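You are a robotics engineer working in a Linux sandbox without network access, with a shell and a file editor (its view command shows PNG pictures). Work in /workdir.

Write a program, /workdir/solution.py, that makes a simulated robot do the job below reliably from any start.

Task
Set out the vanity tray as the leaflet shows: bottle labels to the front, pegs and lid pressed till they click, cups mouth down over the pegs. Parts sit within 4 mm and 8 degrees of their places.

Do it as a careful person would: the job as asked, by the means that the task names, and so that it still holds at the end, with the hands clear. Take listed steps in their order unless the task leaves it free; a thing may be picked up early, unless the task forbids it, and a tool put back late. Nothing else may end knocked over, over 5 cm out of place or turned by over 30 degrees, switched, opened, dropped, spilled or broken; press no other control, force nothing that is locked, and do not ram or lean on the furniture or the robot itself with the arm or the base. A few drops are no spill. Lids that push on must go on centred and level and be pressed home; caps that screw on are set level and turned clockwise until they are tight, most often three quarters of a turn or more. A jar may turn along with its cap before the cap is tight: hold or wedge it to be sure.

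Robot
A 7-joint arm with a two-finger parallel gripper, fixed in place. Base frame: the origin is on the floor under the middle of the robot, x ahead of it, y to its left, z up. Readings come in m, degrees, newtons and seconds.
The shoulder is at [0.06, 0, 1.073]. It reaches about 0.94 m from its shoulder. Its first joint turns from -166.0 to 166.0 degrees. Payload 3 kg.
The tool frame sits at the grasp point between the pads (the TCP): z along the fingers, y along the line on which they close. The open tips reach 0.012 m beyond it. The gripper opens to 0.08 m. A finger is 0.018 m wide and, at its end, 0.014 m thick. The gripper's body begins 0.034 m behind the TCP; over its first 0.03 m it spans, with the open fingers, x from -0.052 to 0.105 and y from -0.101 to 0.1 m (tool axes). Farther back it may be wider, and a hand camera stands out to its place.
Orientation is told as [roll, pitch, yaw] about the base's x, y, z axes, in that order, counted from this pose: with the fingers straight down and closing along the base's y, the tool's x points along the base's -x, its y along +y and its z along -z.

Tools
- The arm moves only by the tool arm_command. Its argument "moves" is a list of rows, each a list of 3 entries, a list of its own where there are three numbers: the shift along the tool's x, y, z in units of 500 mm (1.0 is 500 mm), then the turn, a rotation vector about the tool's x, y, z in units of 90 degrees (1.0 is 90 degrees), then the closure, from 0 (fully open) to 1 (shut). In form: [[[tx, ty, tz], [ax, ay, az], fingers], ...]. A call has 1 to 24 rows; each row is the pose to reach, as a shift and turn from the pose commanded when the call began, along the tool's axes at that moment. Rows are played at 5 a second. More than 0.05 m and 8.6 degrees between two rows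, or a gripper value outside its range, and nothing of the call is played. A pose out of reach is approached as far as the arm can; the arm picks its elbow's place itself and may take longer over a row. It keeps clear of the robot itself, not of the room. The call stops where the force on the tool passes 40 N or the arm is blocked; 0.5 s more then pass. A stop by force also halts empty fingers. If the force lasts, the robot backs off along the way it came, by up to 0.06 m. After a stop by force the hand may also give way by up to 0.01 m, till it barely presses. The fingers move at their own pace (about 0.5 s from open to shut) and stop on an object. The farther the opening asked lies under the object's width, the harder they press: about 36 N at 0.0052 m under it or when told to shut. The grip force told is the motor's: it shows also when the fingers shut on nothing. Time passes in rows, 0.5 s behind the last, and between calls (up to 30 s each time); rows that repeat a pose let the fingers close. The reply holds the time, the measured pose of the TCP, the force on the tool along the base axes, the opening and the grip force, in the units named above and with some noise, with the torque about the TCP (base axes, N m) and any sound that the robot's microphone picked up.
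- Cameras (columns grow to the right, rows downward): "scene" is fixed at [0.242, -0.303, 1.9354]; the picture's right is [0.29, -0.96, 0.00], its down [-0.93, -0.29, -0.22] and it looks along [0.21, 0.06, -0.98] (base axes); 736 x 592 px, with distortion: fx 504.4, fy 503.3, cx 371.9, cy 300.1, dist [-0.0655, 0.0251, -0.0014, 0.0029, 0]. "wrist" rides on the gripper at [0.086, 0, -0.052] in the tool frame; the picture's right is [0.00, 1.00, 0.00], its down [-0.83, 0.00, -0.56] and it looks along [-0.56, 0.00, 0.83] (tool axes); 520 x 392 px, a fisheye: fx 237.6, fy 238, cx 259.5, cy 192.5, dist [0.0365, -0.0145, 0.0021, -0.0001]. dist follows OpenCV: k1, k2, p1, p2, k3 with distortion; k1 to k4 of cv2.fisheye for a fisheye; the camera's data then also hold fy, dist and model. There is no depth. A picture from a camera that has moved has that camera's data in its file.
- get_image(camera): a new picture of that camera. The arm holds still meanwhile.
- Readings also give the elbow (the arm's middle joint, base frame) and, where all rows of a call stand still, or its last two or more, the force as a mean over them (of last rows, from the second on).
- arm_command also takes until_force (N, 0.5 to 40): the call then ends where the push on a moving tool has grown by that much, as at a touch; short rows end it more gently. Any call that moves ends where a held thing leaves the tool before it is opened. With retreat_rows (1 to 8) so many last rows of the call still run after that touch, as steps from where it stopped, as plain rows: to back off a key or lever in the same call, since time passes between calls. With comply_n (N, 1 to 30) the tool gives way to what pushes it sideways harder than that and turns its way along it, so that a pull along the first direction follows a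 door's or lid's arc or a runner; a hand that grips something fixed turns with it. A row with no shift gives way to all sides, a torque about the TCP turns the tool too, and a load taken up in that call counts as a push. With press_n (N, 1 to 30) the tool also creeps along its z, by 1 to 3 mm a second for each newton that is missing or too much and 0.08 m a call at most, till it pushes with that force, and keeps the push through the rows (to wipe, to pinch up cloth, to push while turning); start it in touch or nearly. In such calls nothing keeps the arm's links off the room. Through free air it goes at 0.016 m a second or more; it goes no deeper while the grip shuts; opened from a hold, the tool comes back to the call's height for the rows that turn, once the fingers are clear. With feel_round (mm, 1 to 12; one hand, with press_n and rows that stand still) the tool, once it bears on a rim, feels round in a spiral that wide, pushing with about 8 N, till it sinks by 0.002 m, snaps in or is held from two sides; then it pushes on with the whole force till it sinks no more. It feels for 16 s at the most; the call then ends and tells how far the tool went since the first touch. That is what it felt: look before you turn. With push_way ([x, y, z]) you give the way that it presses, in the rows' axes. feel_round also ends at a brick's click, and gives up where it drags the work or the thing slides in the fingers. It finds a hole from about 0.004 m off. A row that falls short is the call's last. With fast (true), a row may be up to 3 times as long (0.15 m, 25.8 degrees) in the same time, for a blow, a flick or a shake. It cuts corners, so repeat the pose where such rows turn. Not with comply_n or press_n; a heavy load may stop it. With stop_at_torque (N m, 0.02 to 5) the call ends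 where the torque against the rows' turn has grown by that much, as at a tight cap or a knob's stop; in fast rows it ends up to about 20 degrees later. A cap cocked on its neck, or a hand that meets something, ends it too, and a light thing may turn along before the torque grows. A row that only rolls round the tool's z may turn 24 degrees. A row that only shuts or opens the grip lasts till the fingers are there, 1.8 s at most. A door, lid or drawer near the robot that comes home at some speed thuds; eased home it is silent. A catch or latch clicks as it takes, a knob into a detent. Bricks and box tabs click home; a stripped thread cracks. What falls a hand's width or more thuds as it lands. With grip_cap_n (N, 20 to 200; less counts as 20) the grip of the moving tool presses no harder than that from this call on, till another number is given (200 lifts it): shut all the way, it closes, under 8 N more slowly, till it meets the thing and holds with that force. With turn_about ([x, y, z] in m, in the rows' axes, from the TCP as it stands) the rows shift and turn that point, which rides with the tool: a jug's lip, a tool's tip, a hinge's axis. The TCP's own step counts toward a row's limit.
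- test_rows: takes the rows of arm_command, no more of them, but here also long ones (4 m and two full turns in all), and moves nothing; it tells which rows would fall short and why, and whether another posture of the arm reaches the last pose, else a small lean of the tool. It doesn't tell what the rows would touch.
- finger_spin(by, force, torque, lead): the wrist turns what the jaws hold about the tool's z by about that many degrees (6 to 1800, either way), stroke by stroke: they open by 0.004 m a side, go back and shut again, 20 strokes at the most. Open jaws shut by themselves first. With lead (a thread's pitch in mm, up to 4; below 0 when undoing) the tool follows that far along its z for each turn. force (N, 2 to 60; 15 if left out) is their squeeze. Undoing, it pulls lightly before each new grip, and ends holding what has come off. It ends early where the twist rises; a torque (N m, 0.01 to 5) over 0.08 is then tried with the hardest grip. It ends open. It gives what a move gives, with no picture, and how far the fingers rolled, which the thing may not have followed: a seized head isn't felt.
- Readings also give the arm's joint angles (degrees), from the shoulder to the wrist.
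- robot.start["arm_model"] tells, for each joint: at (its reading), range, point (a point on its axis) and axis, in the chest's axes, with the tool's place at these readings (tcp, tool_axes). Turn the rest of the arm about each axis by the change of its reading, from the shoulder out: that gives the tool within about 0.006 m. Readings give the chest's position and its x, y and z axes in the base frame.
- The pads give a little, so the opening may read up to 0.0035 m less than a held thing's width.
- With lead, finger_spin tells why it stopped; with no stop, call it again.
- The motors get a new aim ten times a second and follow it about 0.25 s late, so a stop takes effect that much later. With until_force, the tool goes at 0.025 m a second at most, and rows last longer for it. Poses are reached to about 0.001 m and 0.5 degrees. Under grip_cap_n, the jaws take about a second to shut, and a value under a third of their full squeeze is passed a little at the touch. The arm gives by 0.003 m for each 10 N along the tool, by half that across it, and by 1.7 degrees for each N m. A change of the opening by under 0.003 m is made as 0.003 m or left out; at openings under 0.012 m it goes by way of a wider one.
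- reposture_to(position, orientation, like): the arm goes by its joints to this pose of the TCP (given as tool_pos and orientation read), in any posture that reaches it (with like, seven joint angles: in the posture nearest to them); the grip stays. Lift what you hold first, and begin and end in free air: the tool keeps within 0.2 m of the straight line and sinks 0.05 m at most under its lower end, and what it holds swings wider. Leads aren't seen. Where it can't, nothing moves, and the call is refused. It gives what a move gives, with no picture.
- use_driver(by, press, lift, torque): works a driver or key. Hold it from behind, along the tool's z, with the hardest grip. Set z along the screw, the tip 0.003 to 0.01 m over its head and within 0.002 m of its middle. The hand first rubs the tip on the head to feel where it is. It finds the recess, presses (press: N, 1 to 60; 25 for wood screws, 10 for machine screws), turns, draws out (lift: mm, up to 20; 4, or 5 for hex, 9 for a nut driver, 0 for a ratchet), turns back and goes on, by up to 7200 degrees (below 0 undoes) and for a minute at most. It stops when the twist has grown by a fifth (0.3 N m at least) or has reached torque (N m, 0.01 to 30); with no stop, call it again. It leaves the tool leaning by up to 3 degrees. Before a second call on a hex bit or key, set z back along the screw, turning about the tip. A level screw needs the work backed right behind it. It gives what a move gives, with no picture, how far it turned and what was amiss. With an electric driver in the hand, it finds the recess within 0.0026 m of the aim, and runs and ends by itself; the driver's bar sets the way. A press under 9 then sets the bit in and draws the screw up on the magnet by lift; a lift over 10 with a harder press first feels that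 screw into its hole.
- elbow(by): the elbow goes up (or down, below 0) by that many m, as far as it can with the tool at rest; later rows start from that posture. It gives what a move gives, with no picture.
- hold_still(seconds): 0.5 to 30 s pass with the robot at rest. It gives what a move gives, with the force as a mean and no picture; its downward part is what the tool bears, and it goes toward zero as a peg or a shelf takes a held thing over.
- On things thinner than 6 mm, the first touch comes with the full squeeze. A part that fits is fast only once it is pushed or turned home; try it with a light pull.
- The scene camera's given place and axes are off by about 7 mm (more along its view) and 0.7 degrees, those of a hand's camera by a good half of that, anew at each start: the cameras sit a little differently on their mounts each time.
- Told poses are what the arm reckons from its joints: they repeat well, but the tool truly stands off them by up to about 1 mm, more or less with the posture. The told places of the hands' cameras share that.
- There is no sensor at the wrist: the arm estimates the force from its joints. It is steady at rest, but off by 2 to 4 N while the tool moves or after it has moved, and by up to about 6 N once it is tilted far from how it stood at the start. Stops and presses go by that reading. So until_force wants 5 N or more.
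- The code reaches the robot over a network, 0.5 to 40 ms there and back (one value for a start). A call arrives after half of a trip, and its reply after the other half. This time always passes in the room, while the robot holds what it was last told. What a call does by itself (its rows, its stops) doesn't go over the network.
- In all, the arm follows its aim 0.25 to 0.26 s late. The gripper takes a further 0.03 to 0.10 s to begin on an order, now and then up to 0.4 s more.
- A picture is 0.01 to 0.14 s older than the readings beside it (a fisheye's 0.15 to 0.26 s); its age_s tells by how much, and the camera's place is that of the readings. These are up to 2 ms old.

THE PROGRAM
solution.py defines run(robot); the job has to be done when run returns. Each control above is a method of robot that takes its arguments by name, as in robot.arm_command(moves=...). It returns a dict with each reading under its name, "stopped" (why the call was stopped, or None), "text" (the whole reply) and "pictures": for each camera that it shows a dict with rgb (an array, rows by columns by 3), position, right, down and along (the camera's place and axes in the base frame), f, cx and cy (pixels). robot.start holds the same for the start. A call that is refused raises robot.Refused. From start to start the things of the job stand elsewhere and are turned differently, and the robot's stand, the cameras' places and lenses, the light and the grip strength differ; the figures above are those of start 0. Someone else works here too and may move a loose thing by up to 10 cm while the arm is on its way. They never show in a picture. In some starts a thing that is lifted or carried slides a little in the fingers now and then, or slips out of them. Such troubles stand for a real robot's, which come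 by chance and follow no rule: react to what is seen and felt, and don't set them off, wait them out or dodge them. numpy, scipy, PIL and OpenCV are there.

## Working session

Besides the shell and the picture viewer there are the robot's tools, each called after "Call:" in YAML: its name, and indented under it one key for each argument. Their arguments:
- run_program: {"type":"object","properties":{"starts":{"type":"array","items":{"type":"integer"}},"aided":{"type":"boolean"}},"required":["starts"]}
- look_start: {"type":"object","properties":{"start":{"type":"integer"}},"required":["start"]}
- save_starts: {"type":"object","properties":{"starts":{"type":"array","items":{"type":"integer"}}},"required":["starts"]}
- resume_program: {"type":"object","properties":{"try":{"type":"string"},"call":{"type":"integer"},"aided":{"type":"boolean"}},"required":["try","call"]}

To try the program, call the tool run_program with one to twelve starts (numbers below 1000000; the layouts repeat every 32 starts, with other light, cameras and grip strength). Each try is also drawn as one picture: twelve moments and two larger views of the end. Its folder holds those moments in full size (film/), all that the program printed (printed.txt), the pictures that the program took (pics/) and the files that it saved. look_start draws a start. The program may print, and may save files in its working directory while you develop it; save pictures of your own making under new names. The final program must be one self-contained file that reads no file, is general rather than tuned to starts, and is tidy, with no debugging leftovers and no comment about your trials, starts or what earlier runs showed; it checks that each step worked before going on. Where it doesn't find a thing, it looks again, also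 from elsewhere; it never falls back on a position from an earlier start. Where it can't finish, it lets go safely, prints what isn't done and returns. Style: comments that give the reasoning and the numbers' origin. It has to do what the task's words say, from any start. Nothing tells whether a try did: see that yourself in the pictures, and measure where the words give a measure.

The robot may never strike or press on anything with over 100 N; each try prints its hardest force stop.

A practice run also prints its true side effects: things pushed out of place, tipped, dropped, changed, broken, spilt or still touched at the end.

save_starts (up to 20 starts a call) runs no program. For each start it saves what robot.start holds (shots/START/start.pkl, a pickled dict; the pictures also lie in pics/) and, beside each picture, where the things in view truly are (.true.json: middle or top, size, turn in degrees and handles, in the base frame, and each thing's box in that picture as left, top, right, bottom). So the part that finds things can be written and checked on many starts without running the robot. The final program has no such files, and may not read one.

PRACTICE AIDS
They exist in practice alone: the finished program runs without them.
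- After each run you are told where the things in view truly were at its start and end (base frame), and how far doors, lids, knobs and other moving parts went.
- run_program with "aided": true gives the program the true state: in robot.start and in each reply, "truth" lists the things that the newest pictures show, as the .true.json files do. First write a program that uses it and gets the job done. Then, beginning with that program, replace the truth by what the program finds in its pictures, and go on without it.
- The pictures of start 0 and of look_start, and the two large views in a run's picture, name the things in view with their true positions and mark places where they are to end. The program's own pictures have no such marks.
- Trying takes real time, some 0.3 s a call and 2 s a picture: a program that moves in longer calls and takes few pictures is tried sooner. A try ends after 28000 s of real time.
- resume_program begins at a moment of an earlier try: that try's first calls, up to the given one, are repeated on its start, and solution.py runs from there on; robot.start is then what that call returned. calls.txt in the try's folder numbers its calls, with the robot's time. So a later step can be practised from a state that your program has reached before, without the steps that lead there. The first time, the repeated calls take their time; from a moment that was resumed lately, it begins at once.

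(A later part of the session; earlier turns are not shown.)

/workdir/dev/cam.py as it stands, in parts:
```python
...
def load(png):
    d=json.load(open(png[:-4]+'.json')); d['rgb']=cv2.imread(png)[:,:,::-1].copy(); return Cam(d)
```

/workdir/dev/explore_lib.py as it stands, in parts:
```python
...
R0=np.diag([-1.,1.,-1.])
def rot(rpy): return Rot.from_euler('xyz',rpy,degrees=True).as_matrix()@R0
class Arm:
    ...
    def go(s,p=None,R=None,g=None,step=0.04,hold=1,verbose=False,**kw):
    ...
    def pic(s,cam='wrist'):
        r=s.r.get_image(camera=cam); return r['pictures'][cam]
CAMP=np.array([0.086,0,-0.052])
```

View /workdir/tmp/a.png

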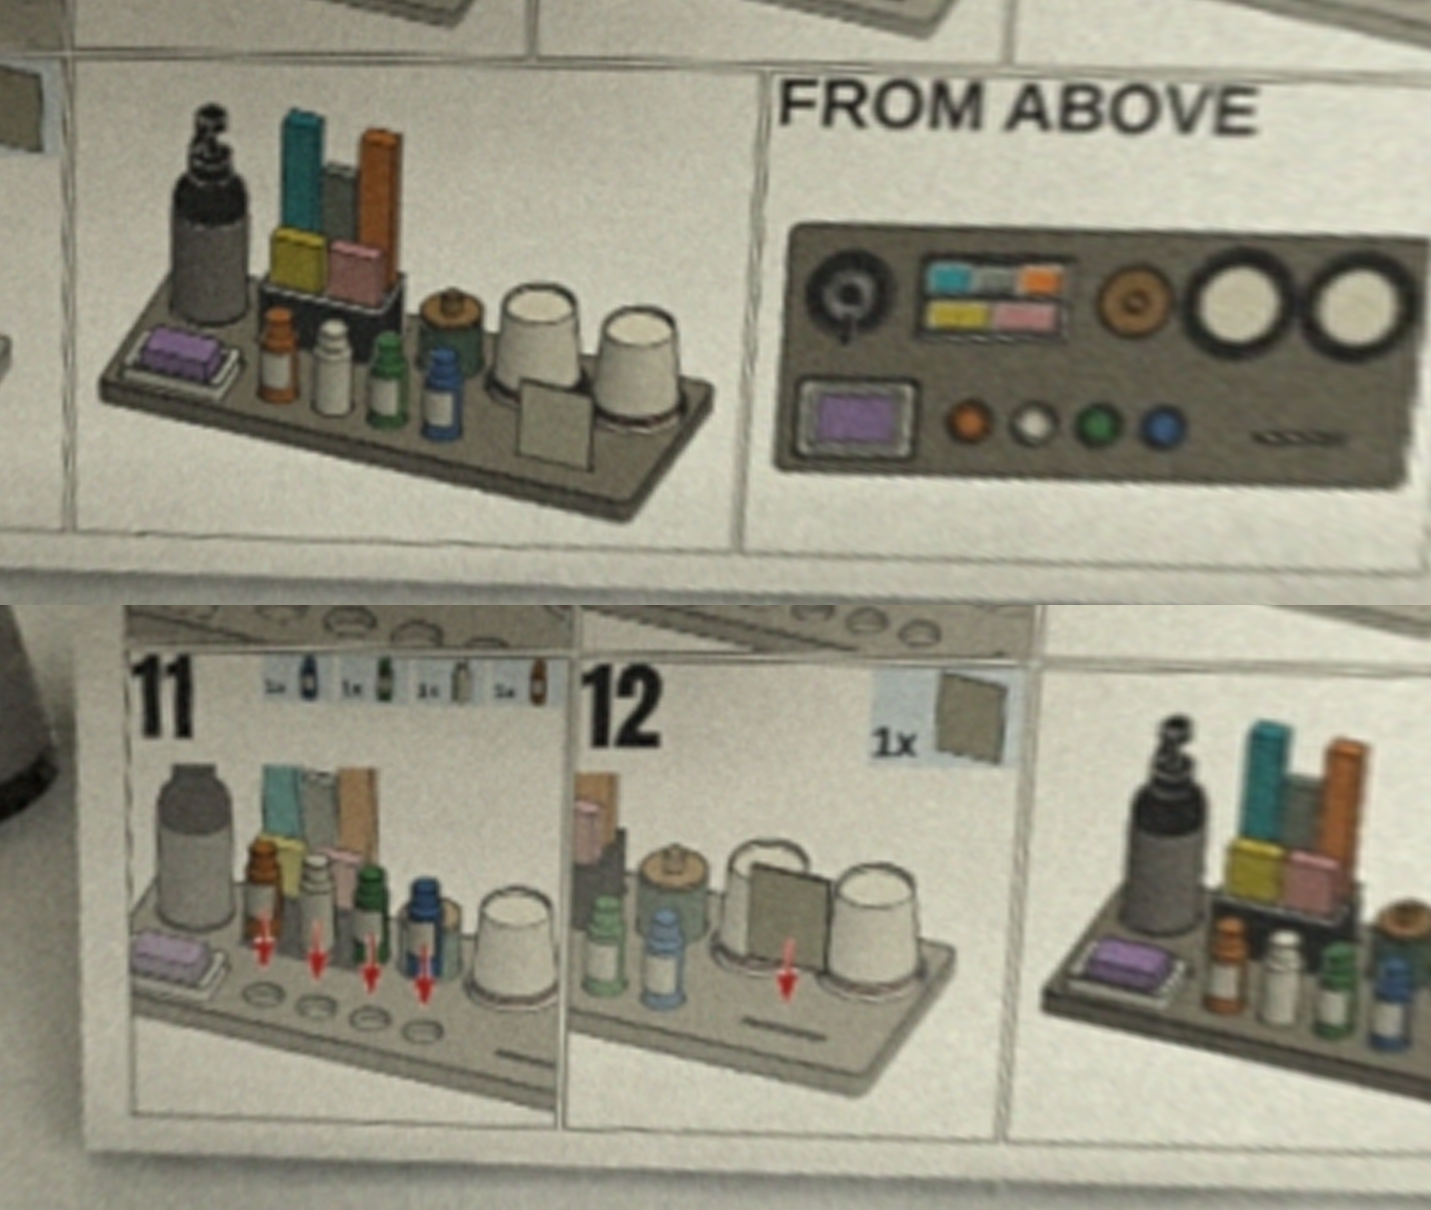

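View /workdir/tmp/b.png

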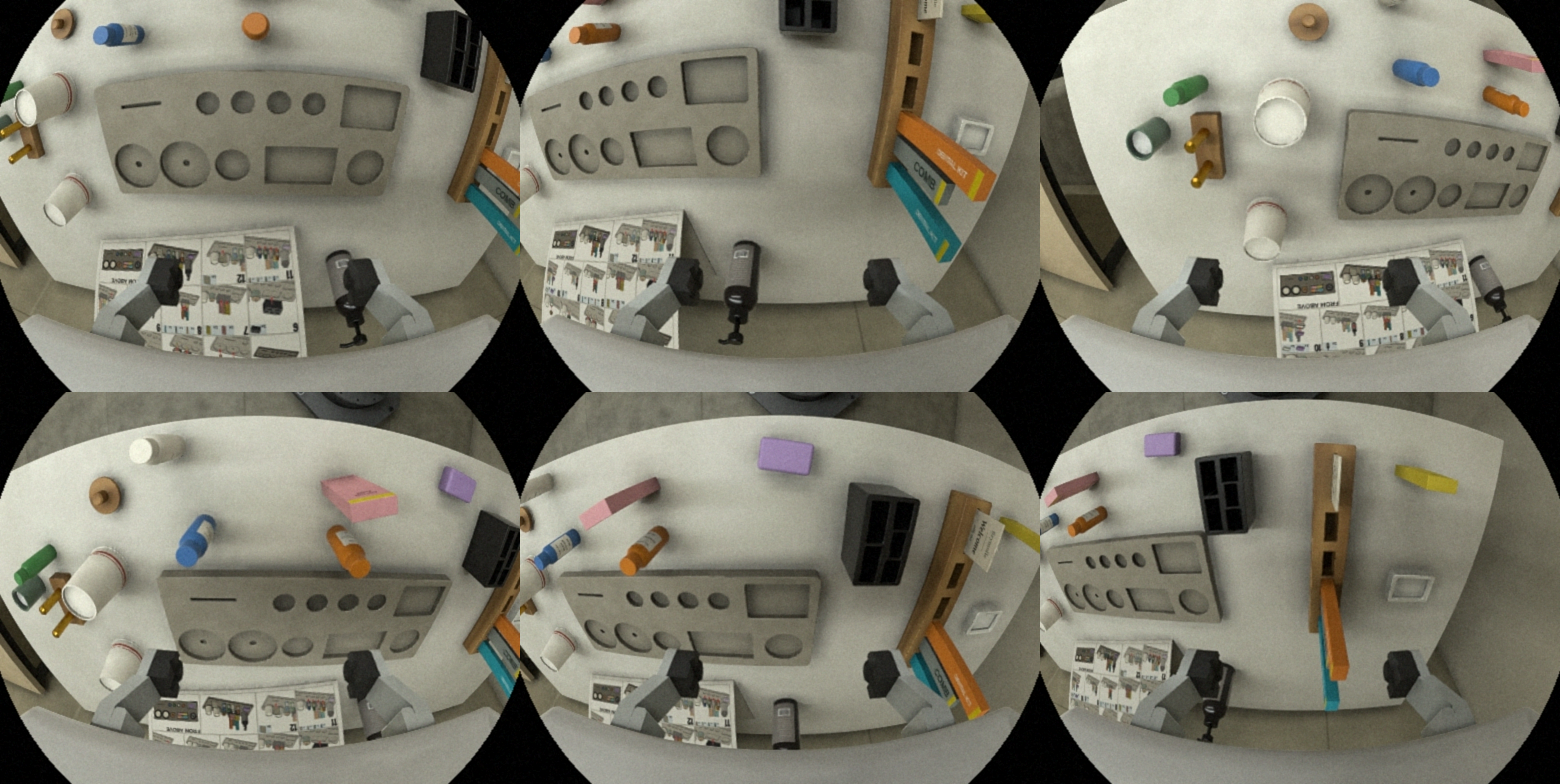

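View /workdir/runs/004_start0/film.png

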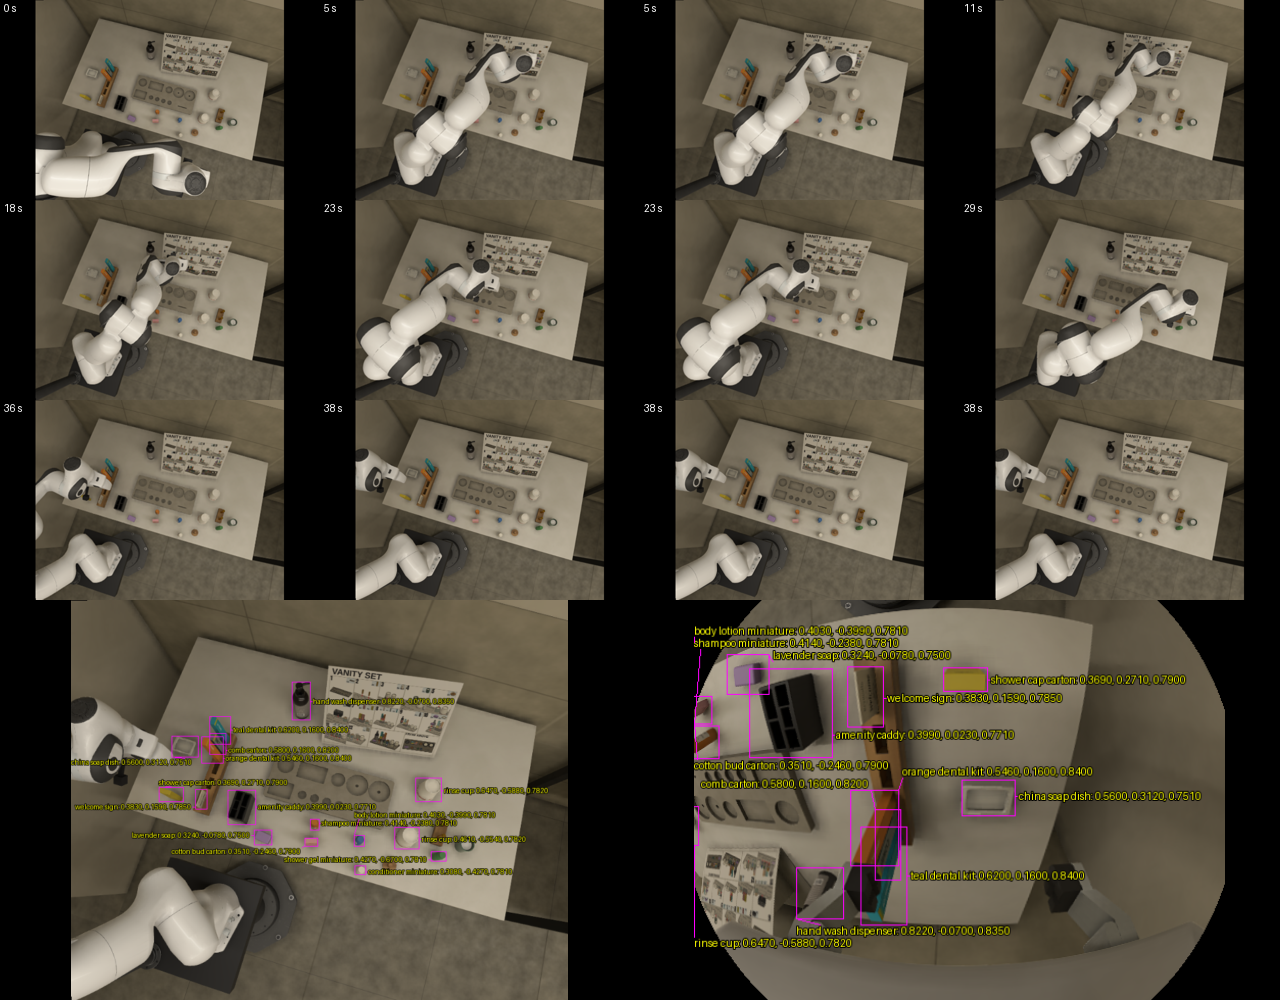

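```bash
cd /workdir; ls runs/004_start0/film; python3 -c "
import json,numpy as np
for i in range(22):
    t={x['name']:x for x in json.load(open(f'shots/{i}/pics/000_scene.true.json'))['things']}
    a=t['teal dental kit'];w=t['welcome sign']
    d=np.array(a['centre'])-w['centre']
    print(i,'rack',round(np.degrees(np.arctan2(d[1],d[0]))),[(k[:4],t[k]['yaw'],t[k]['tilt']) for k in ('teal dental kit','comb carton','orange dental kit','welcome sign')], 'disp',t['hand wash dispenser']['centre'][:2],t['hand wash dispenser']['yaw'], 'maxr',max(round(np.hypot(x['centre'][0]-.06,x['centre'][1]),3) for x in t.values()),'minr',min(round(np.hypot(x['centre'][0]-.06,x['centre'][1]),3) for x in t.values()))
"
```

```text
00_0s.png
01_5s.png
02_5s.png
03_11s.png
04_18s.png
05_23s.png
06_23s.png
07_29s.png
08_36s.png
09_38s.png
10_38s.png
11_38s.png
0 rack 0 [('teal', 0.0, 0), ('comb', 0.0, 0), ('oran', 0.0, 0), ('welc', 0.0, 2)] disp [0.822, -0.07] 38.0 maxr 0.831 minr 0.275
1 rack 48 [('teal', 47.0, 0), ('comb', 47.0, 0), ('oran', 47.0, 0), ('welc', 47.0, 2)] disp [0.344, 0.558] -9.0 maxr 0.809 minr 0.365
2 rack 45 [('teal', 45.0, 0), ('comb', 45.0, 0), ('oran', 45.0, 0), ('welc', 45.0, 2)] disp [0.469, 0.684] 104.0 maxr 0.884 minr 0.328
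3 rack 0 [('teal', 0.0, 0), ('comb', 0.0, 0), ('oran', 0.0, 0), ('welc', 0.0, 2)] disp [0.546, 0.098] -167.0 maxr 0.737 minr 0.257
4 rack 58 [('teal', 57.0, 0), ('comb', 57.0, 0), ('oran', 57.0, 0), ('welc', 57.0, 2)] disp [0.644, 0.463] 69.0 maxr 0.815 minr 0.365
5 rack 42 [('teal', 42.0, 0), ('comb', 42.0, 0), ('oran', 42.0, 0), ('welc', 42.0, 2)] disp [0.501, 0.556] 172.0 maxr 0.784 minr 0.327
6 rack 45 [('teal', 45.0, 0), ('comb', 45.0, 0), ('oran', 45.0, 0), ('welc', 45.0, 2)] disp [0.209, 0.524] 159.0 maxr 0.825 minr 0.278
7 rack 44 [('teal', 44.0, 0), ('comb', 44.0, 0), ('oran', 44.0, 0), ('welc', 44.0, 2)] disp [0.432, 0.48] -53.0 maxr 0.863 minr 0.417
8 rack 45 [('teal', 45.0, 0), ('comb', 45.0, 0), ('oran', 45.0, 0), ('welc', 45.0, 2)] disp [0.117, 0.588] 131.0 maxr 0.776 minr 0.285
9 rack 45 [('teal', 45.0, 0), ('comb', 45.0, 0), ('oran', 45.0, 0), ('welc', 45.0, 2)] disp [0.558, 0.715] 141.0 maxr 0.871 minr 0.344
10 rack 46 [('teal', 46.0, 0), ('comb', 46.0, 0), ('oran', 46.0, 0), ('welc', 46.0, 2)] disp [0.141, 0.722] -70.0 maxr 0.804 minr 0.425
11 rack 36 [('teal', 36.0, 0), ('comb', 36.0, 0), ('oran', 36.0, 0), ('welc', 36.0, 2)] disp [0.487, 0.531] 175.0 maxr 0.757 minr 0.292
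12 rack 49 [('teal', 49.0, 0), ('comb', 49.0, 0), ('oran', 49.0, 0), ('welc', 49.0, 2)] disp [0.259, 0.673] -162.0 maxr 0.885 minr 0.457
13 rack 45 [('teal', 45.0, 0), ('comb', 45.0, 0), ('oran', 45.0, 0), ('welc', 45.0, 2)] disp [0.379, 0.681] 59.0 maxr 0.784 minr 0.291
14 rack 45 [('teal', 45.0, 0), ('comb', 45.0, 0), ('oran', 45.0, 0), ('welc', 45.0, 2)] disp [0.509, 0.513] 32.0 maxr 0.904 minr 0.379
15 rack 50 [('teal', 50.0, 0), ('comb', 50.0, 0), ('oran', 50.0, 0), ('welc', 50.0, 2)] disp [0.453, 0.611] 23.0 maxr 0.748 minr 0.303
16 rack 46 [('teal', 45.0, 0), ('comb', 45.0, 0), ('oran', 45.0, 0), ('welc', 45.0, 2)] disp [0.601, 0.615] -15.0 maxr 0.828 minr 0.412
17 rack 0 [('teal', -1.0, 0), ('comb', -1.0, 0), ('oran', -1.0, 0), ('welc', -1.0, 2)] disp [0.571, -0.01] -89.0 maxr 0.748 minr 0.212
18 rack 46 [('teal', 45.0, 0), ('comb', 45.0, 0), ('oran', 45.0, 0), ('welc', 45.0, 2)] disp [0.451, 0.588] 47.0 maxr 0.824 minr 0.347
19 rack 47 [('teal', 47.0, 0), ('comb', 47.0, 0), ('oran', 47.0, 0), ('welc', 47.0, 2)] disp [0.609, 0.616] -73.0 maxr 0.853 minr 0.393
20 rack 48 [('teal', 47.0, 0), ('comb', 47.0, 0), ('oran', 47.0, 0), ('welc', 47.0, 2)] disp [0.487, 0.594] -133.0 maxr 0.833 minr 0.42
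21 rack 46 [('teal', 45.0, 0), ('comb', 45.0, 0), ('oran', 45.0, 0), ('welc', 45.0, 2)] disp [0.402, 0.559] -112.0 maxr 0.849 minr 0.381
```

```bash
cd /workdir; cat >> dev/explore_lib.py <<'EOF'
def rodr(a,t):
    K=np.array([[0,-a[2],a[1]],[a[2],0,-a[0]],[-a[1],a[0],0]])
    return np.eye(3)+np.sin(t)[:,None,None]*K+(1-np.cos(t))[:,None,None]*(K@K)
class Kin:
    def __init__(s,start):
        m=start['arm_model']; s.at=np.radians(m['at']); s.lo,s.hi=np.radians(m['range']).T
        c=np.array(start['chest position']); s.pt=np.array(m['point'])+c; s.ax=np.array(m['axis']); s.ax/=np.linalg.norm(s.ax,axis=1)[:,None]
        s.tcp=np.array(m['tcp'])+c; s.R=np.array(m['tool_axes']).T
    def fk(s,q):
        n=len(q); R=np.tile(np.eye(3),(n,1,1)); t=np.zeros((n,3)); P=[];A=[]
        for i in range(7):
            P.append(R@s.pt[i]+t); A.append(R@s.ax[i])
            Ri=rodr(s.ax[i],q[:,i]-s.at[i]); t=t+np.einsum('nij,nj->ni',R,s.pt[i]-Ri@s.pt[i]); R=R@Ri
        return R@s.tcp+t,R@s.R,np.stack(P,1),np.stack(A,1)
    def ik(s,p,R):
        p=np.atleast_2d(p); R=R.reshape(-1,3,3); n=len(p)
        az=np.arctan2(p[:,1],p[:,0]-0.06); yaw=np.arctan2(-R[:,0,1],R[:,1,1])
        q=np.tile(np.radians([0,20,0,110,0,50,0.]),(n,1)); q[:,0]=az; q[:,6]=(az-yaw+np.radians(225))%(2*np.pi)-np.radians(225)
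        for it in range(60):
            t,Rq,P,A=s.fk(q)
            e=np.hstack([p-t,0.3*Rot.from_matrix(R@Rq.transpose(0,2,1)).as_rotvec()])
            J=np.concatenate([np.cross(A,t[:,None]-P),0.3*A],2).transpose(0,2,1); J[:,:,2]=0
            dq=np.einsum('nji,nj->ni',J,np.linalg.solve(J@J.transpose(0,2,1)+4e-4*np.eye(6),e[...,None])[...,0])
            q=np.clip(q+dq/np.maximum(1,np.abs(dq).max(1)/0.3)[:,None],s.lo+0.03,s.hi-0.03)
        return np.degrees(q),np.linalg.norm(e,axis=1)
def rpy(R): return [float(x) for x in Rot.from_matrix(R@R0).as_euler('xyz',degrees=True)]
def jump(a,k,p,R,verbose=False):
    q,e=k.ik(np.array(p,float),R)
    if e[0]>0.002: print('no ik',p,e); return False
    try: r=a.r.reposture_to(position=[float(x) for x in p],orientation=rpy(R),like=[float(x) for x in q[0]])
    except a.r.Refused as x: print('refused',x); return False
    if verbose: print(r['text'])
    a.last=r; a.p=np.array(p,float); a.R=R
    print('jump',np.round(q[0]),r['joint angles'],np.round((r['tool_pos']-a.p)*1000,1),r['clock'],r['stopped'])
    return True
def view(target,dist,yaw,tilt,off=0):
    R=rot([0,-tilt,yaw]); t=np.radians(34+off); d=R@np.array([-np.sin(t),0,np.cos(t)])
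    return np.array(target)-dist*d-R@CAMP,R
EOF
cat dev/explore_lib.py > solution.py; cat >> solution.py <<'EOF'
def run(robot):
    a=Arm(robot); k=Kin(robot.start); log={}
    def shot(name):
        log.setdefault(name,[]).append((a.pic(),dict(a.last)))
    jump(a,k,[0.5,-0.25,1.08],rot([0,0,0]),True)
    print(robot.test_rows(moves=[[[-0.3,0,0],[0,0,0],0],[[-1.0,0,0],[0,0,0],0],[[0,0,0],[0,0,2.0],0]])['text'])
    print(robot.test_rows(moves=[[[-0.3,0,0],[0,0,0],0]]))
    T=[0.555,-0.232,0.755]
    for yaw,tilt,d,off in [(0,0,0.3,-10),(80,0,0.3,-10),(-80,0,0.3,-10),(180,0,0.3,-10),(0,-25,0.33,0),(0,20,0.3,-10),(60,15,0.3,-10),(-60,15,0.3,-10)]:
        if jump(a,k,*view(T,d,yaw,tilt,off)): a.go(hold=1); shot('tray')
    jump(a,k,[0.5,-0.25,1.0],rot([0,0,0]))
    for x,y in [(0.59,-0.40),(0.59,-0.3),(0.59,-0.17),(0.59,-0.06),(0.5,-0.06),(0.5,-0.2),(0.5,-0.38)]:
        a.go(*view([x,y,0.755],0.17,0,0,-8),hold=2); shot('tray')
    a.go(a.p+[0,0,0.12])
    for name,c,yaws in [('pegs',[0.518,-0.65,0.78],[0,-60,-130]),('jar',[0.493,-0.737,0.77],[0,-90]),('lid',[0.354,-0.509,0.75],[0,-90]),('cup',[0.647,-0.588,0.78],[0,-70]),
                        ('blue',[0.403,-0.399,0.78],[-90,0,90]),('white',[0.308,-0.427,0.78],[-90,0,90]),('pink',[0.351,-0.246,0.8],[20,-80,190]),('soap',[0.324,-0.078,0.75],[-60,40]),('caddy',[0.399,0.023,0.78],[0,80,-80])]:
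        for yaw in yaws:
            p,R=view(c,0.17,yaw,12,-5); p[2]=max(p[2],0.87)
            hi=p+[0,0,1.04-p[2]]
            if jump(a,k,hi,R):
                a.go(p,R,hold=2); shot(name); a.go(hi)
    for name,c,yaws,d in [('sign',[0.383,0.159,0.8],[80,-80],0.19),('dish',[0.56,0.312,0.75],[0,-80],0.2),('kits',[0.58,0.16,0.88],[80,-80,0],0.2),('disp',[0.822,-0.07,0.87],[0,-50],0.2)]:
        for yaw in yaws:
            p,R=view(c,d,yaw,15,-8); p[2]=max(p[2],0.96 if name in('kits','disp') else 0.89)
            hi=p+[0,0,1.06-p[2]]
            if jump(a,k,hi,R):
                a.go(p,R,hold=2); shot(name); a.go(hi)
    pickle.dump(log,open('log.pkl','wb'))
EOF
```

```text
(no output)
```

Call:
run_program:
  starts: [0]
  aided: true

```text
start 0: the program ran to its end; ended at 223 s after 144 calls; force stops 0; side effects: none; picture: runs/005_start0/film.png
truly, at the start (base frame, m): hand wash dispenser middle [0.822, -0.07, 0.835], turned 38.0 degrees; amenity caddy middle [0.399, 0.023, 0.771], turned 1.0 degrees; shower cap carton middle [0.369, 0.271, 0.79], turned -90.0 degrees; cotton bud carton middle [0.351, -0.246, 0.79], turned 107.0 degrees; teal dental kit middle [0.62, 0.16, 0.84], turned 0.0 degrees; comb carton middle [0.58, 0.16, 0.82], turned 0.0 degrees; orange dental kit middle [0.546, 0.16, 0.84], turned 0.0 degrees; welcome sign middle [0.383, 0.159, 0.785], turned 0.0 degrees; rinse cup middle [0.461, -0.554, 0.782], turned 105.0 degrees; rinse cup middle [0.647, -0.588, 0.782], turned -101.0 degrees; shampoo miniature middle [0.414, -0.238, 0.781], turned -107.0 degrees; conditioner miniature middle [0.308, -0.427, 0.781], turned 100.0 degrees; shower gel miniature middle [0.427, -0.67, 0.781], turned 20.0 degrees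; body lotion miniature middle [0.403, -0.399, 0.781], turned -169.0 degrees; china soap dish middle [0.56, 0.312, 0.751], turned -91.0 degrees; lavender soap middle [0.324, -0.078, 0.75], turned 82.0 degrees
truly, at the end (base frame, m): hand wash dispenser middle [0.822, -0.07, 0.835], turned 38.0 degrees; amenity caddy middle [0.399, 0.023, 0.771], turned 1.0 degrees; cotton bud carton middle [0.351, -0.246, 0.79], turned 107.0 degrees; teal dental kit middle [0.62, 0.16, 0.84], turned 0.0 degrees; comb carton middle [0.58, 0.16, 0.82], turned 0.0 degrees; orange dental kit middle [0.546, 0.16, 0.84], turned 0.0 degrees; rinse cup middle [0.461, -0.554, 0.782], turned 105.0 degrees; rinse cup middle [0.647, -0.588, 0.782], turned -101.0 degrees; shampoo miniature middle [0.414, -0.238, 0.781], turned -107.0 degrees; conditioner miniature middle [0.308, -0.427, 0.781], turned 100.0 degrees; shower gel miniature middle [0.427, -0.67, 0.781], turned 20.0 degrees; body lotion miniature middle [0.403, -0.399, 0.781], turned -169.0 degrees; lavender soap middle [0.324, -0.078, 0.75], turned 82.0 degrees; cotton pad jar middle [0.49, -0.753, 0.768], turned 97.0 degrees; cup peg middle [0.492, -0.664, 0.785], turned -93.0 degrees; cup peg middle [0.542, -0.667, 0.785], turned -93.0 degrees
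   0. 158. -14.  59.  99.] [12.6, -35.9, -0.4, 157.6, -14.4, 59.6, 99.6] [ 0.1 -0.3  0. ] 175.4 None
err [ 0.1  0.1 -0. ] [-0.12  0.08  0.08] [4.9, -10.9, 3.4, 166.2, -26.2, 26.8, 111.7] 177.3 []
err [-0.4  0.1  0. ] [-0.12  0.08  0.08] [11.7, -36.0, 0.4, 157.7, -13.7, 59.5, 99.1] 179.1 []
jump [ 17. -41.   0. 160.  16.  55. -72.] [18.1, -41.0, -1.2, 159.9, 15.2, 55.0, -71.0] [-0.3 -0.1  0. ] 183.8 None
err [ 0.4  0.1 -0. ] [-0.02 -0.1  -0.03] [26.1, -20.7, -5.7, 169.4, 25.7, 25.6, -82.0] 185.6 []
err [-0.6 -0.3 -0.2] [-0.02 -0.1  -0.13] [17.7, -41.1, -0.8, 160.0, 15.6, 55.1, -71.1] 187.1 []
no ik [0.37811649 0.18669575 1.06      ] [0.02973602]
jump [ 36.  -3.   0. 127. -13.  44.  44.] [31.0, -2.7, 4.6, 127.1, -12.6, 43.9, 43.9] [-0.   0.3 -0.1] 190.5 None
err [-0.1  0.   0.1] [-0.1  -0.2   0.07] [34.7, 14.7, -1.1, 133.1, -23.2, 21.1, 54.5] 192.4 []
err [ 0.4 -0.1  0.2] [-0.1  -0.2   0.07] [33.2, -2.7, 2.4, 127.2, -12.6, 43.9, 43.8] 194.2 []
no ik [0.55397726 0.34615667 1.06      ] [0.03419323]
jump [ 10.  -5.   0. 128.  18.  53. -80.] [15.4, -4.6, -5.3, 127.3, 17.0, 53.6, -79.8] [0.3 0.1 0.2] 197.8 None
err [ 0.3 -0.5  0. ] [-0.07  0.21  0.15] [15.5, -0.3, -5.0, 131.2, 19.7, 45.8, -83.0] 199.2 []
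err [-0.4  0.1  0.4] [-0.1   0.02  0.2 ] [15.1, -4.8, -5.0, 127.6, 17.1, 53.3, -79.8] 200.3 []
jump [ 25.   3.   0. 116. -16.  66. 112.] [20.0, 2.9, 5.0, 116.3, -16.0, 65.5, 112.3] [-0.1  0.   0.2] 205.6 None
err [ 0.  -0.1 -0.3] [ 0.31 -0.04  0.13] [19.9, 6.7, 4.9, 120.4, -17.6, 58.0, 114.7] 206.9 []
err [-0.4  0.  -0.3] [ 0.31 -0.04  0.13] [19.9, 3.0, 5.2, 116.4, -16.0, 65.4, 112.3] 208.0 []
jump [ 19. -12.   0. 138.  -8.  40.  24.] [19.9, -11.8, -0.7, 138.0, -8.1, 39.8, 24.6] [-0.4 -0.5  0.1] 210.8 None
err [-0.5 -0.2 -0.2] [-0.1  -0.1   0.07] [19.2, -6.6, -0.4, 141.8, -9.7, 30.9, 26.5] 212.1 []
err [-0.5 -0.2  0.5] [-0.1  -0.1   0.07] [19.5, -11.8, -0.2, 138.0, -7.9, 39.9, 24.6] 213.3 []
jump [-6. 25.  0. 90.  2. 50. -7.] [-4.4, 25.3, -1.7, 89.5, 2.8, 50.3, -7.1] [ 0.5 -0.3  0.1] 215.5 None
err [-0.4 -0.3  0.2] [ 0.   0.  -0.2] [-4.5, 28.9, -1.5, 94.0, 3.1, 42.2, -7.5] 216.8 []
err [-0.4 -0.5  0.8] [ 0.   0.  -0.2] [-4.4, 25.1, -1.6, 89.7, 2.7, 50.3, -7.1] 218.0 []
jump [ -1.  30.   0.  80. -13.  60.  55.] [0.4, 30.2, -1.9, 80.6, -12.0, 59.9, 54.0] [-0.3 -0.1 -0.5] 220.1 None
err [-0.1  0.  -0.2] [-0.06  0.07  0.17] [0.6, 33.3, -2.4, 85.3, -12.7, 52.1, 55.5] 221.4 []
err [-0.1 -0.1  0. ] [-0.06  0.07  0.17] [0.7, 30.2, -2.3, 80.4, -11.7, 60.0, 53.7] 222.6 []
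```

```bash
cd /workdir; ls runs runs/005*
```

```text
runs:
002_start1
004_start0
005_start0

runs/005_start0:
calls.txt
film
film.png
log.pkl
pics
printed.txt
solution.py
```

```bash
cd /workdir; head -c 3500 runs/005_start0/printed.txt; grep -n "no ik\|refused" runs/005_start0/printed.txt; cat > dev/mont.py <<'EOF'
import numpy as np, cv2
def mont(ims,cols,fn,gain=1.0):
    h=max(i.shape[0] for i in ims); w=max(i.shape[1] for i in ims)
    rows=(len(ims)+cols-1)//cols; M=np.zeros((rows*h,cols*w,3),np.uint8)
    for k,i in enumerate(ims):
        if i.ndim==2: i=np.dstack([i]*3)
        M[k//cols*h:k//cols*h+i.shape[0],k%cols*w:k%cols*w+i.shape[1]]=np.clip(i[:,:,::-1]*gain,0,255)
    cv2.imwrite(fn,M)
def crop(im,cx,cy,w,h,s):
    M=np.float32([[s,0,-(cx-w/2)*s],[0,s,-(cy-h/2)*s]])
    return cv2.warpAffine(im,M,(int(w*s),int(h*s)),flags=cv2.INTER_CUBIC)
EOF
python3 -c "
import pickle,sys; sys.path.insert(0,'dev')
from mont import *
L=pickle.load(open('runs/005_start0/log.pkl','rb'))
print({k:len(v) for k,v in L.items()})
ims=[crop(p['rgb'],260,165,170,170,2.2) for k in ('pegs','jar','lid','cup','blue','white','pink','soap') for p,_ in L[k]]
mont(ims[:16],4,'tmp/a.png',1.2)
ims=[crop(p['rgb'],260,175,200,250,1.9) for k in ('caddy','sign','dish','kits','disp') if k in L for p,_ in L[k]]
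mont(ims,4,'tmp/b.png',1.3)
"
```

```text
clock: 2.2
tool_pos: [0.5006, -0.2497, 1.0795]
orientation: [0.0, 0.1, 0.0]
ft_force: [0.4, -1.9, -0.7]
moment: [0.1, 0.08, 0.04]
width: 0.08
gripper_force: 0.1
joint angles: [-30.4, -7.3, 0.8, 125.8, 0.1, 61.6, -29.6]
elbow: [0.0959, -0.0201, 1.3971]
chest position: [0.0001, -0.0001, 1.0729]
chest axes: [[1.0, 0.0001, 0.0], [-0.0001, 1.0, 0.0], [0.0, 0.0, 1.0]]
jump [-30.  -7.   0. 126.   0.  62. -30.] [-30.4, -7.3, 0.8, 125.8, 0.1, 61.6, -29.6] [ 0.6  0.3 -0.5] 2.2 None
would fall short: row 2, 3 (row 2: the arm is stretched; short by 0.207 m and 0.0 degrees; another posture of the arm reaches the last pose)
{'stopped': None, 'text': 'every row is in reach', 'every row is in reach': '', 'truth': [{'name': 'hand wash dispenser', 'centre': [0.822, -0.07, 0.835], 'size': [0.058, 0.066, 0.191], 'yaw': 38.0, 'tilt': 0, 'foot_top_z': [0.74, 0.931]}, {'name': 'amenity caddy', 'centre': [0.399, 0.023, 0.771], 'size': [0.1, 0.058, 0.062], 'yaw': 1.0, 'tilt': 0, 'foot_top_z': [0.74, 0.802]}, {'name': 'shower cap carton', 'centre': [0.369, 0.271, 0.79], 'size': [0.04, 0.016, 0.1], 'yaw': -90.0, 'tilt': 0, 'foot_top_z': [0.74, 0.84]}, {'name': 'cotton bud carton', 'centre': [0.351, -0.246, 0.79], 'size': [0.04, 0.016, 0.1], 'yaw': 107.0, 'tilt': 0, 'foot_top_z': [0.74, 0.84]}, {'name': 'teal dental kit', 'centre': [0.62, 0.16, 0.84], 'size': [0.026, 0.017, 0.19], 'yaw': 0.0, 'tilt': 0, 'foot_top_z': [0.745, 0.935]}, {'name': 'comb carton', 'centre': [0.58, 0.16, 0.82], 'size': [0.026, 0.013, 0.15], 'yaw': 0.0, 'tilt': 0, 'foot_top_z': [0.745, 0.895]}, {'name': 'orange dental kit', 'centre': [0.546, 0.16, 0.84], 'size': [0.026, 0.017, 0.19], 'yaw': 0.0, 'tilt': 0, 'foot_top_z': [0.745, 0.935]}, {'name': 'welcome sign', 'centre': [0.383, 0.159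, 0.785], 'size': [0.06, 0.003, 0.08], 'yaw': 0.0, 'tilt': 2, 'foot_top_z': [0.745, 0.825]}, {'name': 'rinse cup', 'centre': [0.461, -0.554, 0.782], 'size': [0.07, 0.07, 0.085], 'yaw': 105.0, 'tilt': 0, 'foot_top_z': [0.74, 0.825]}, {'name': 'rinse cup', 'centre': [0.647, -0.588, 0.782], 'size': [0.07, 0.07, 0.085], 'yaw': -101.0, 'tilt': 0, 'foot_top_z': [0.74, 0.825]}, {'name': 'shampoo miniature', 'centre': [0.414, -0.238, 0.781], 'size': [0.028, 0.028, 0.083], 'yaw': -107.0, 'tilt': 0, 'foot_top_z': [0.74, 0.823]}, {'name': 'conditioner miniature', 'centre': [0.308, -0.427, 0.781], 'size': [0.028, 0.028, 0.083], 'yaw': 100.0, 'tilt': 0, 'foot_top_z': [0.74, 0.823]}, {'name': 'shower gel miniature', 'centre': [0.427, -0.67, 0.781], 'size': [0.028, 0.028, 0.083], 'yaw': 20.0, 'tilt': 0, 'foot_top_z': [0.74, 0.823]}, {'name': 'body lotion miniature', 'centre': [0.403, -0.399, 0.781], 'size': [0.028, 0.028, 0.083], 'yaw': -169.0, 'tilt': 0, 'foot_top_z': [0.74, 0.823]}, {'name': 'china soap dish', 'centre': [0.56, 0.312, 0.751], 'size': [0.082, 0.056, 0.022], 'yaw': -91.0, 'tilt': 0, 'foot_top_z': [0.74, 0.762]}, {'name': 'lavender soap', 'centre': [0.324, -0.078, 0.75], 'size': [0.054, 0.034, 0.02], 'yaw': 82.0, 'tilt': 0, 'foot_top_z': [0.74, 0.76]}], 'pictures': {}}
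jump [-27.   1.   0. 132.   0.  47. -27.] [-28.7, 1.4, 1.8, 131.8, -0.1, 46.8, -26.7] [ 0.  -0.3 -0.4] 3.4 None
err [-0.2 -0.4 -0.2] [0. 0. 0.] [-28.7, 1.4, 1.8, 131.9, -0.1, 46.8, -26.8] 4.3 []
jump [ -29.    8.    0.  123.    0.   49. -109.] [-31.8, 8.0, 3.2, 123.2, -0.5, 48.8, -108.4] [0.2 0.2 0.2] 7.0 None
err [0.1 0.2 0.2] [-0.02 -0.1  -0.  ] [-31.8, 7.9, 3.2, 123.2, -0.5, 48.8, -108.3] 7.9 []
jump [-22.   3.   0. 129.   0.  47.  58.] [-19.49:no ik [ 0.47640207 -0.737       1.04      ] [0.03079968]
50:no ik [ 0.493      -0.72040207  1.04      ] [0.01312709]
87:no ik [ 0.36734577 -0.2431178   1.04      ] [0.11686388]
88:no ik [ 0.31570103 -0.06362577  1.04      ] [0.00904065]
89:refused it found no way there; nothing moved
102:no ik [0.37811649 0.18669575 1.06      ] [0.02973602]
106:no ik [0.55397726 0.34615667 1.06      ] [0.03419323]
{'tray': 15, 'pegs': 3, 'lid': 2, 'cup': 2, 'blue': 3, 'white': 3, 'pink': 2, 'caddy': 3, 'sign': 1, 'dish': 1, 'kits': 3, 'disp': 2}Traceback (most recent call last):
  File "<string>", line 6, in <module>
    ims=[crop(p['rgb'],260,165,170,170,2.2) for k in ('pegs','jar','lid','cup','blue','white','pink','soap') for p,_ in L[k]]
                                                                                                                        ~^^^
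KeyError: 'jar'
```

View /workdir/tmp/a.png

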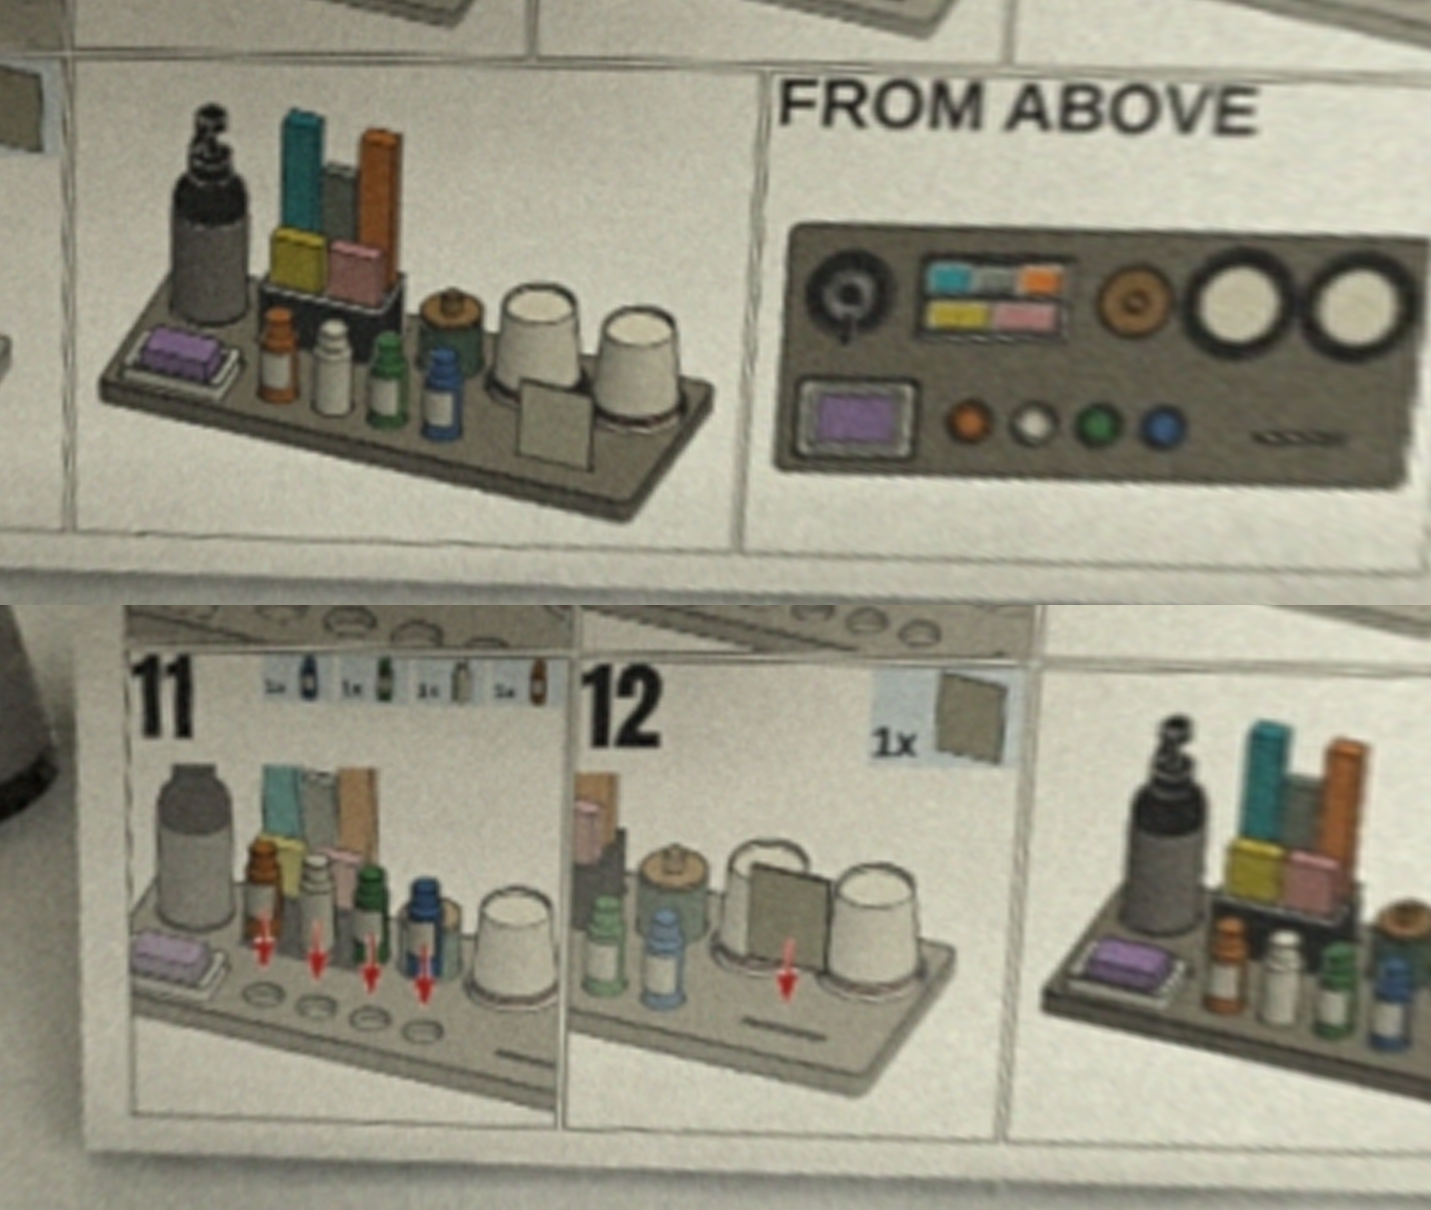

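View /workdir/tmp/b.png

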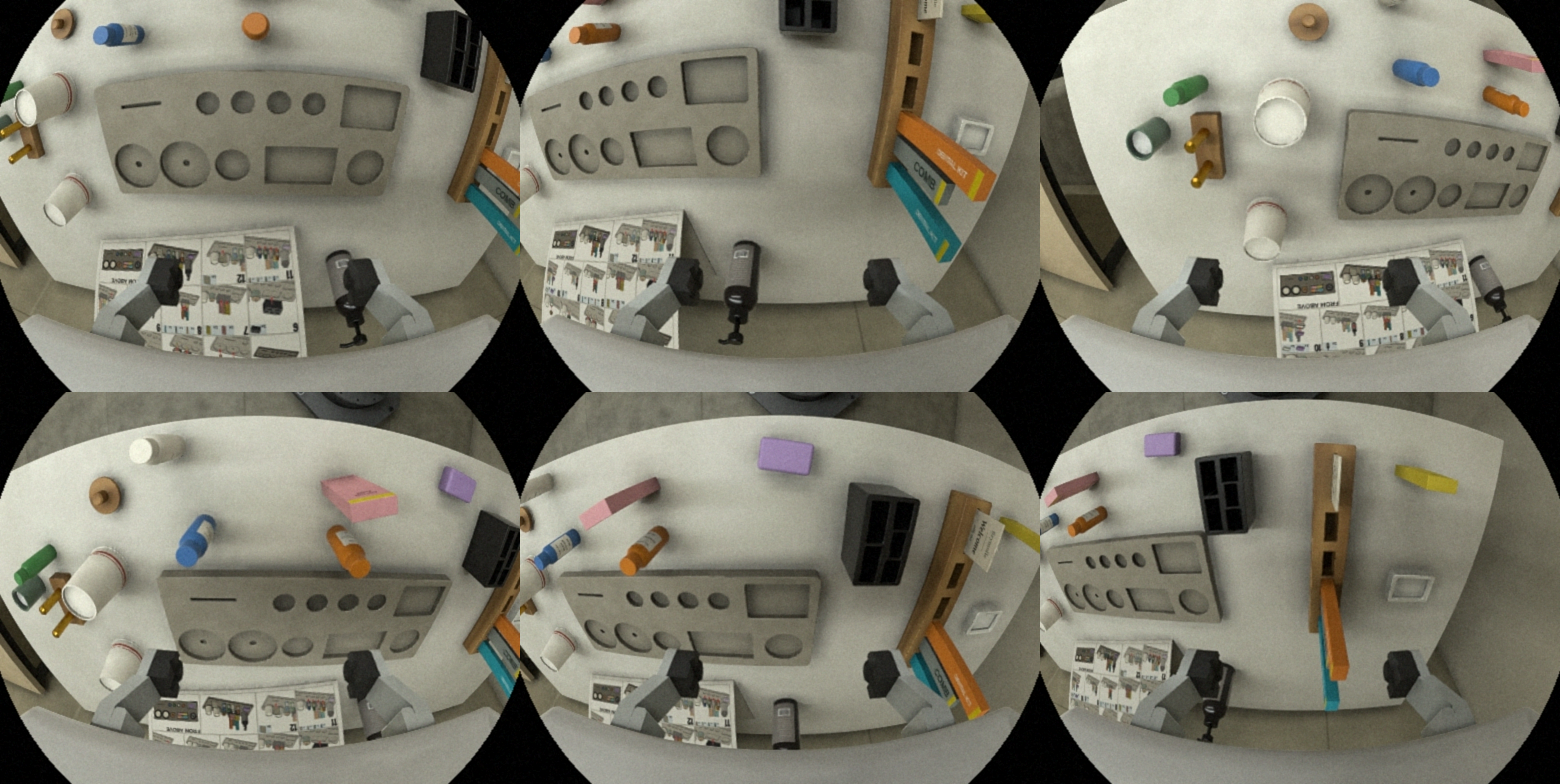

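```bash
cd /workdir; python3 -c "
import pickle,sys; sys.path.insert(0,'dev')
from mont import *
L=pickle.load(open('runs/005_start0/log.pkl','rb'))
ims=[crop(p['rgb'],260,165,170,170,2.2) for k in ('pegs','lid','cup','blue','white','pink') for p,_ in L[k]]
mont(ims[:16],4,'tmp/a.png',1.2)
ims=[crop(p['rgb'],260,175,200,250,1.9) for k in ('caddy','sign','dish','kits','disp') if k in L for p,_ in L[k]]
mont(ims,4,'tmp/b.png',1.3)
seen={}
for k in L:
  for p,r in L[k]:
    for t in r.get('truth',[]): seen.setdefault(t['name'],t)
print(list(seen))
import glob,json
print(glob.glob('runs/005_start0/pics/*true*')[:3])
"
```

```text
['hand wash dispenser', 'amenity caddy', 'shower cap carton', 'cotton bud carton', 'teal dental kit', 'comb carton', 'orange dental kit', 'welcome sign', 'rinse cup', 'shampoo miniature', 'conditioner miniature', 'shower gel miniature', 'body lotion miniature', 'china soap dish', 'lavender soap']
[]
```

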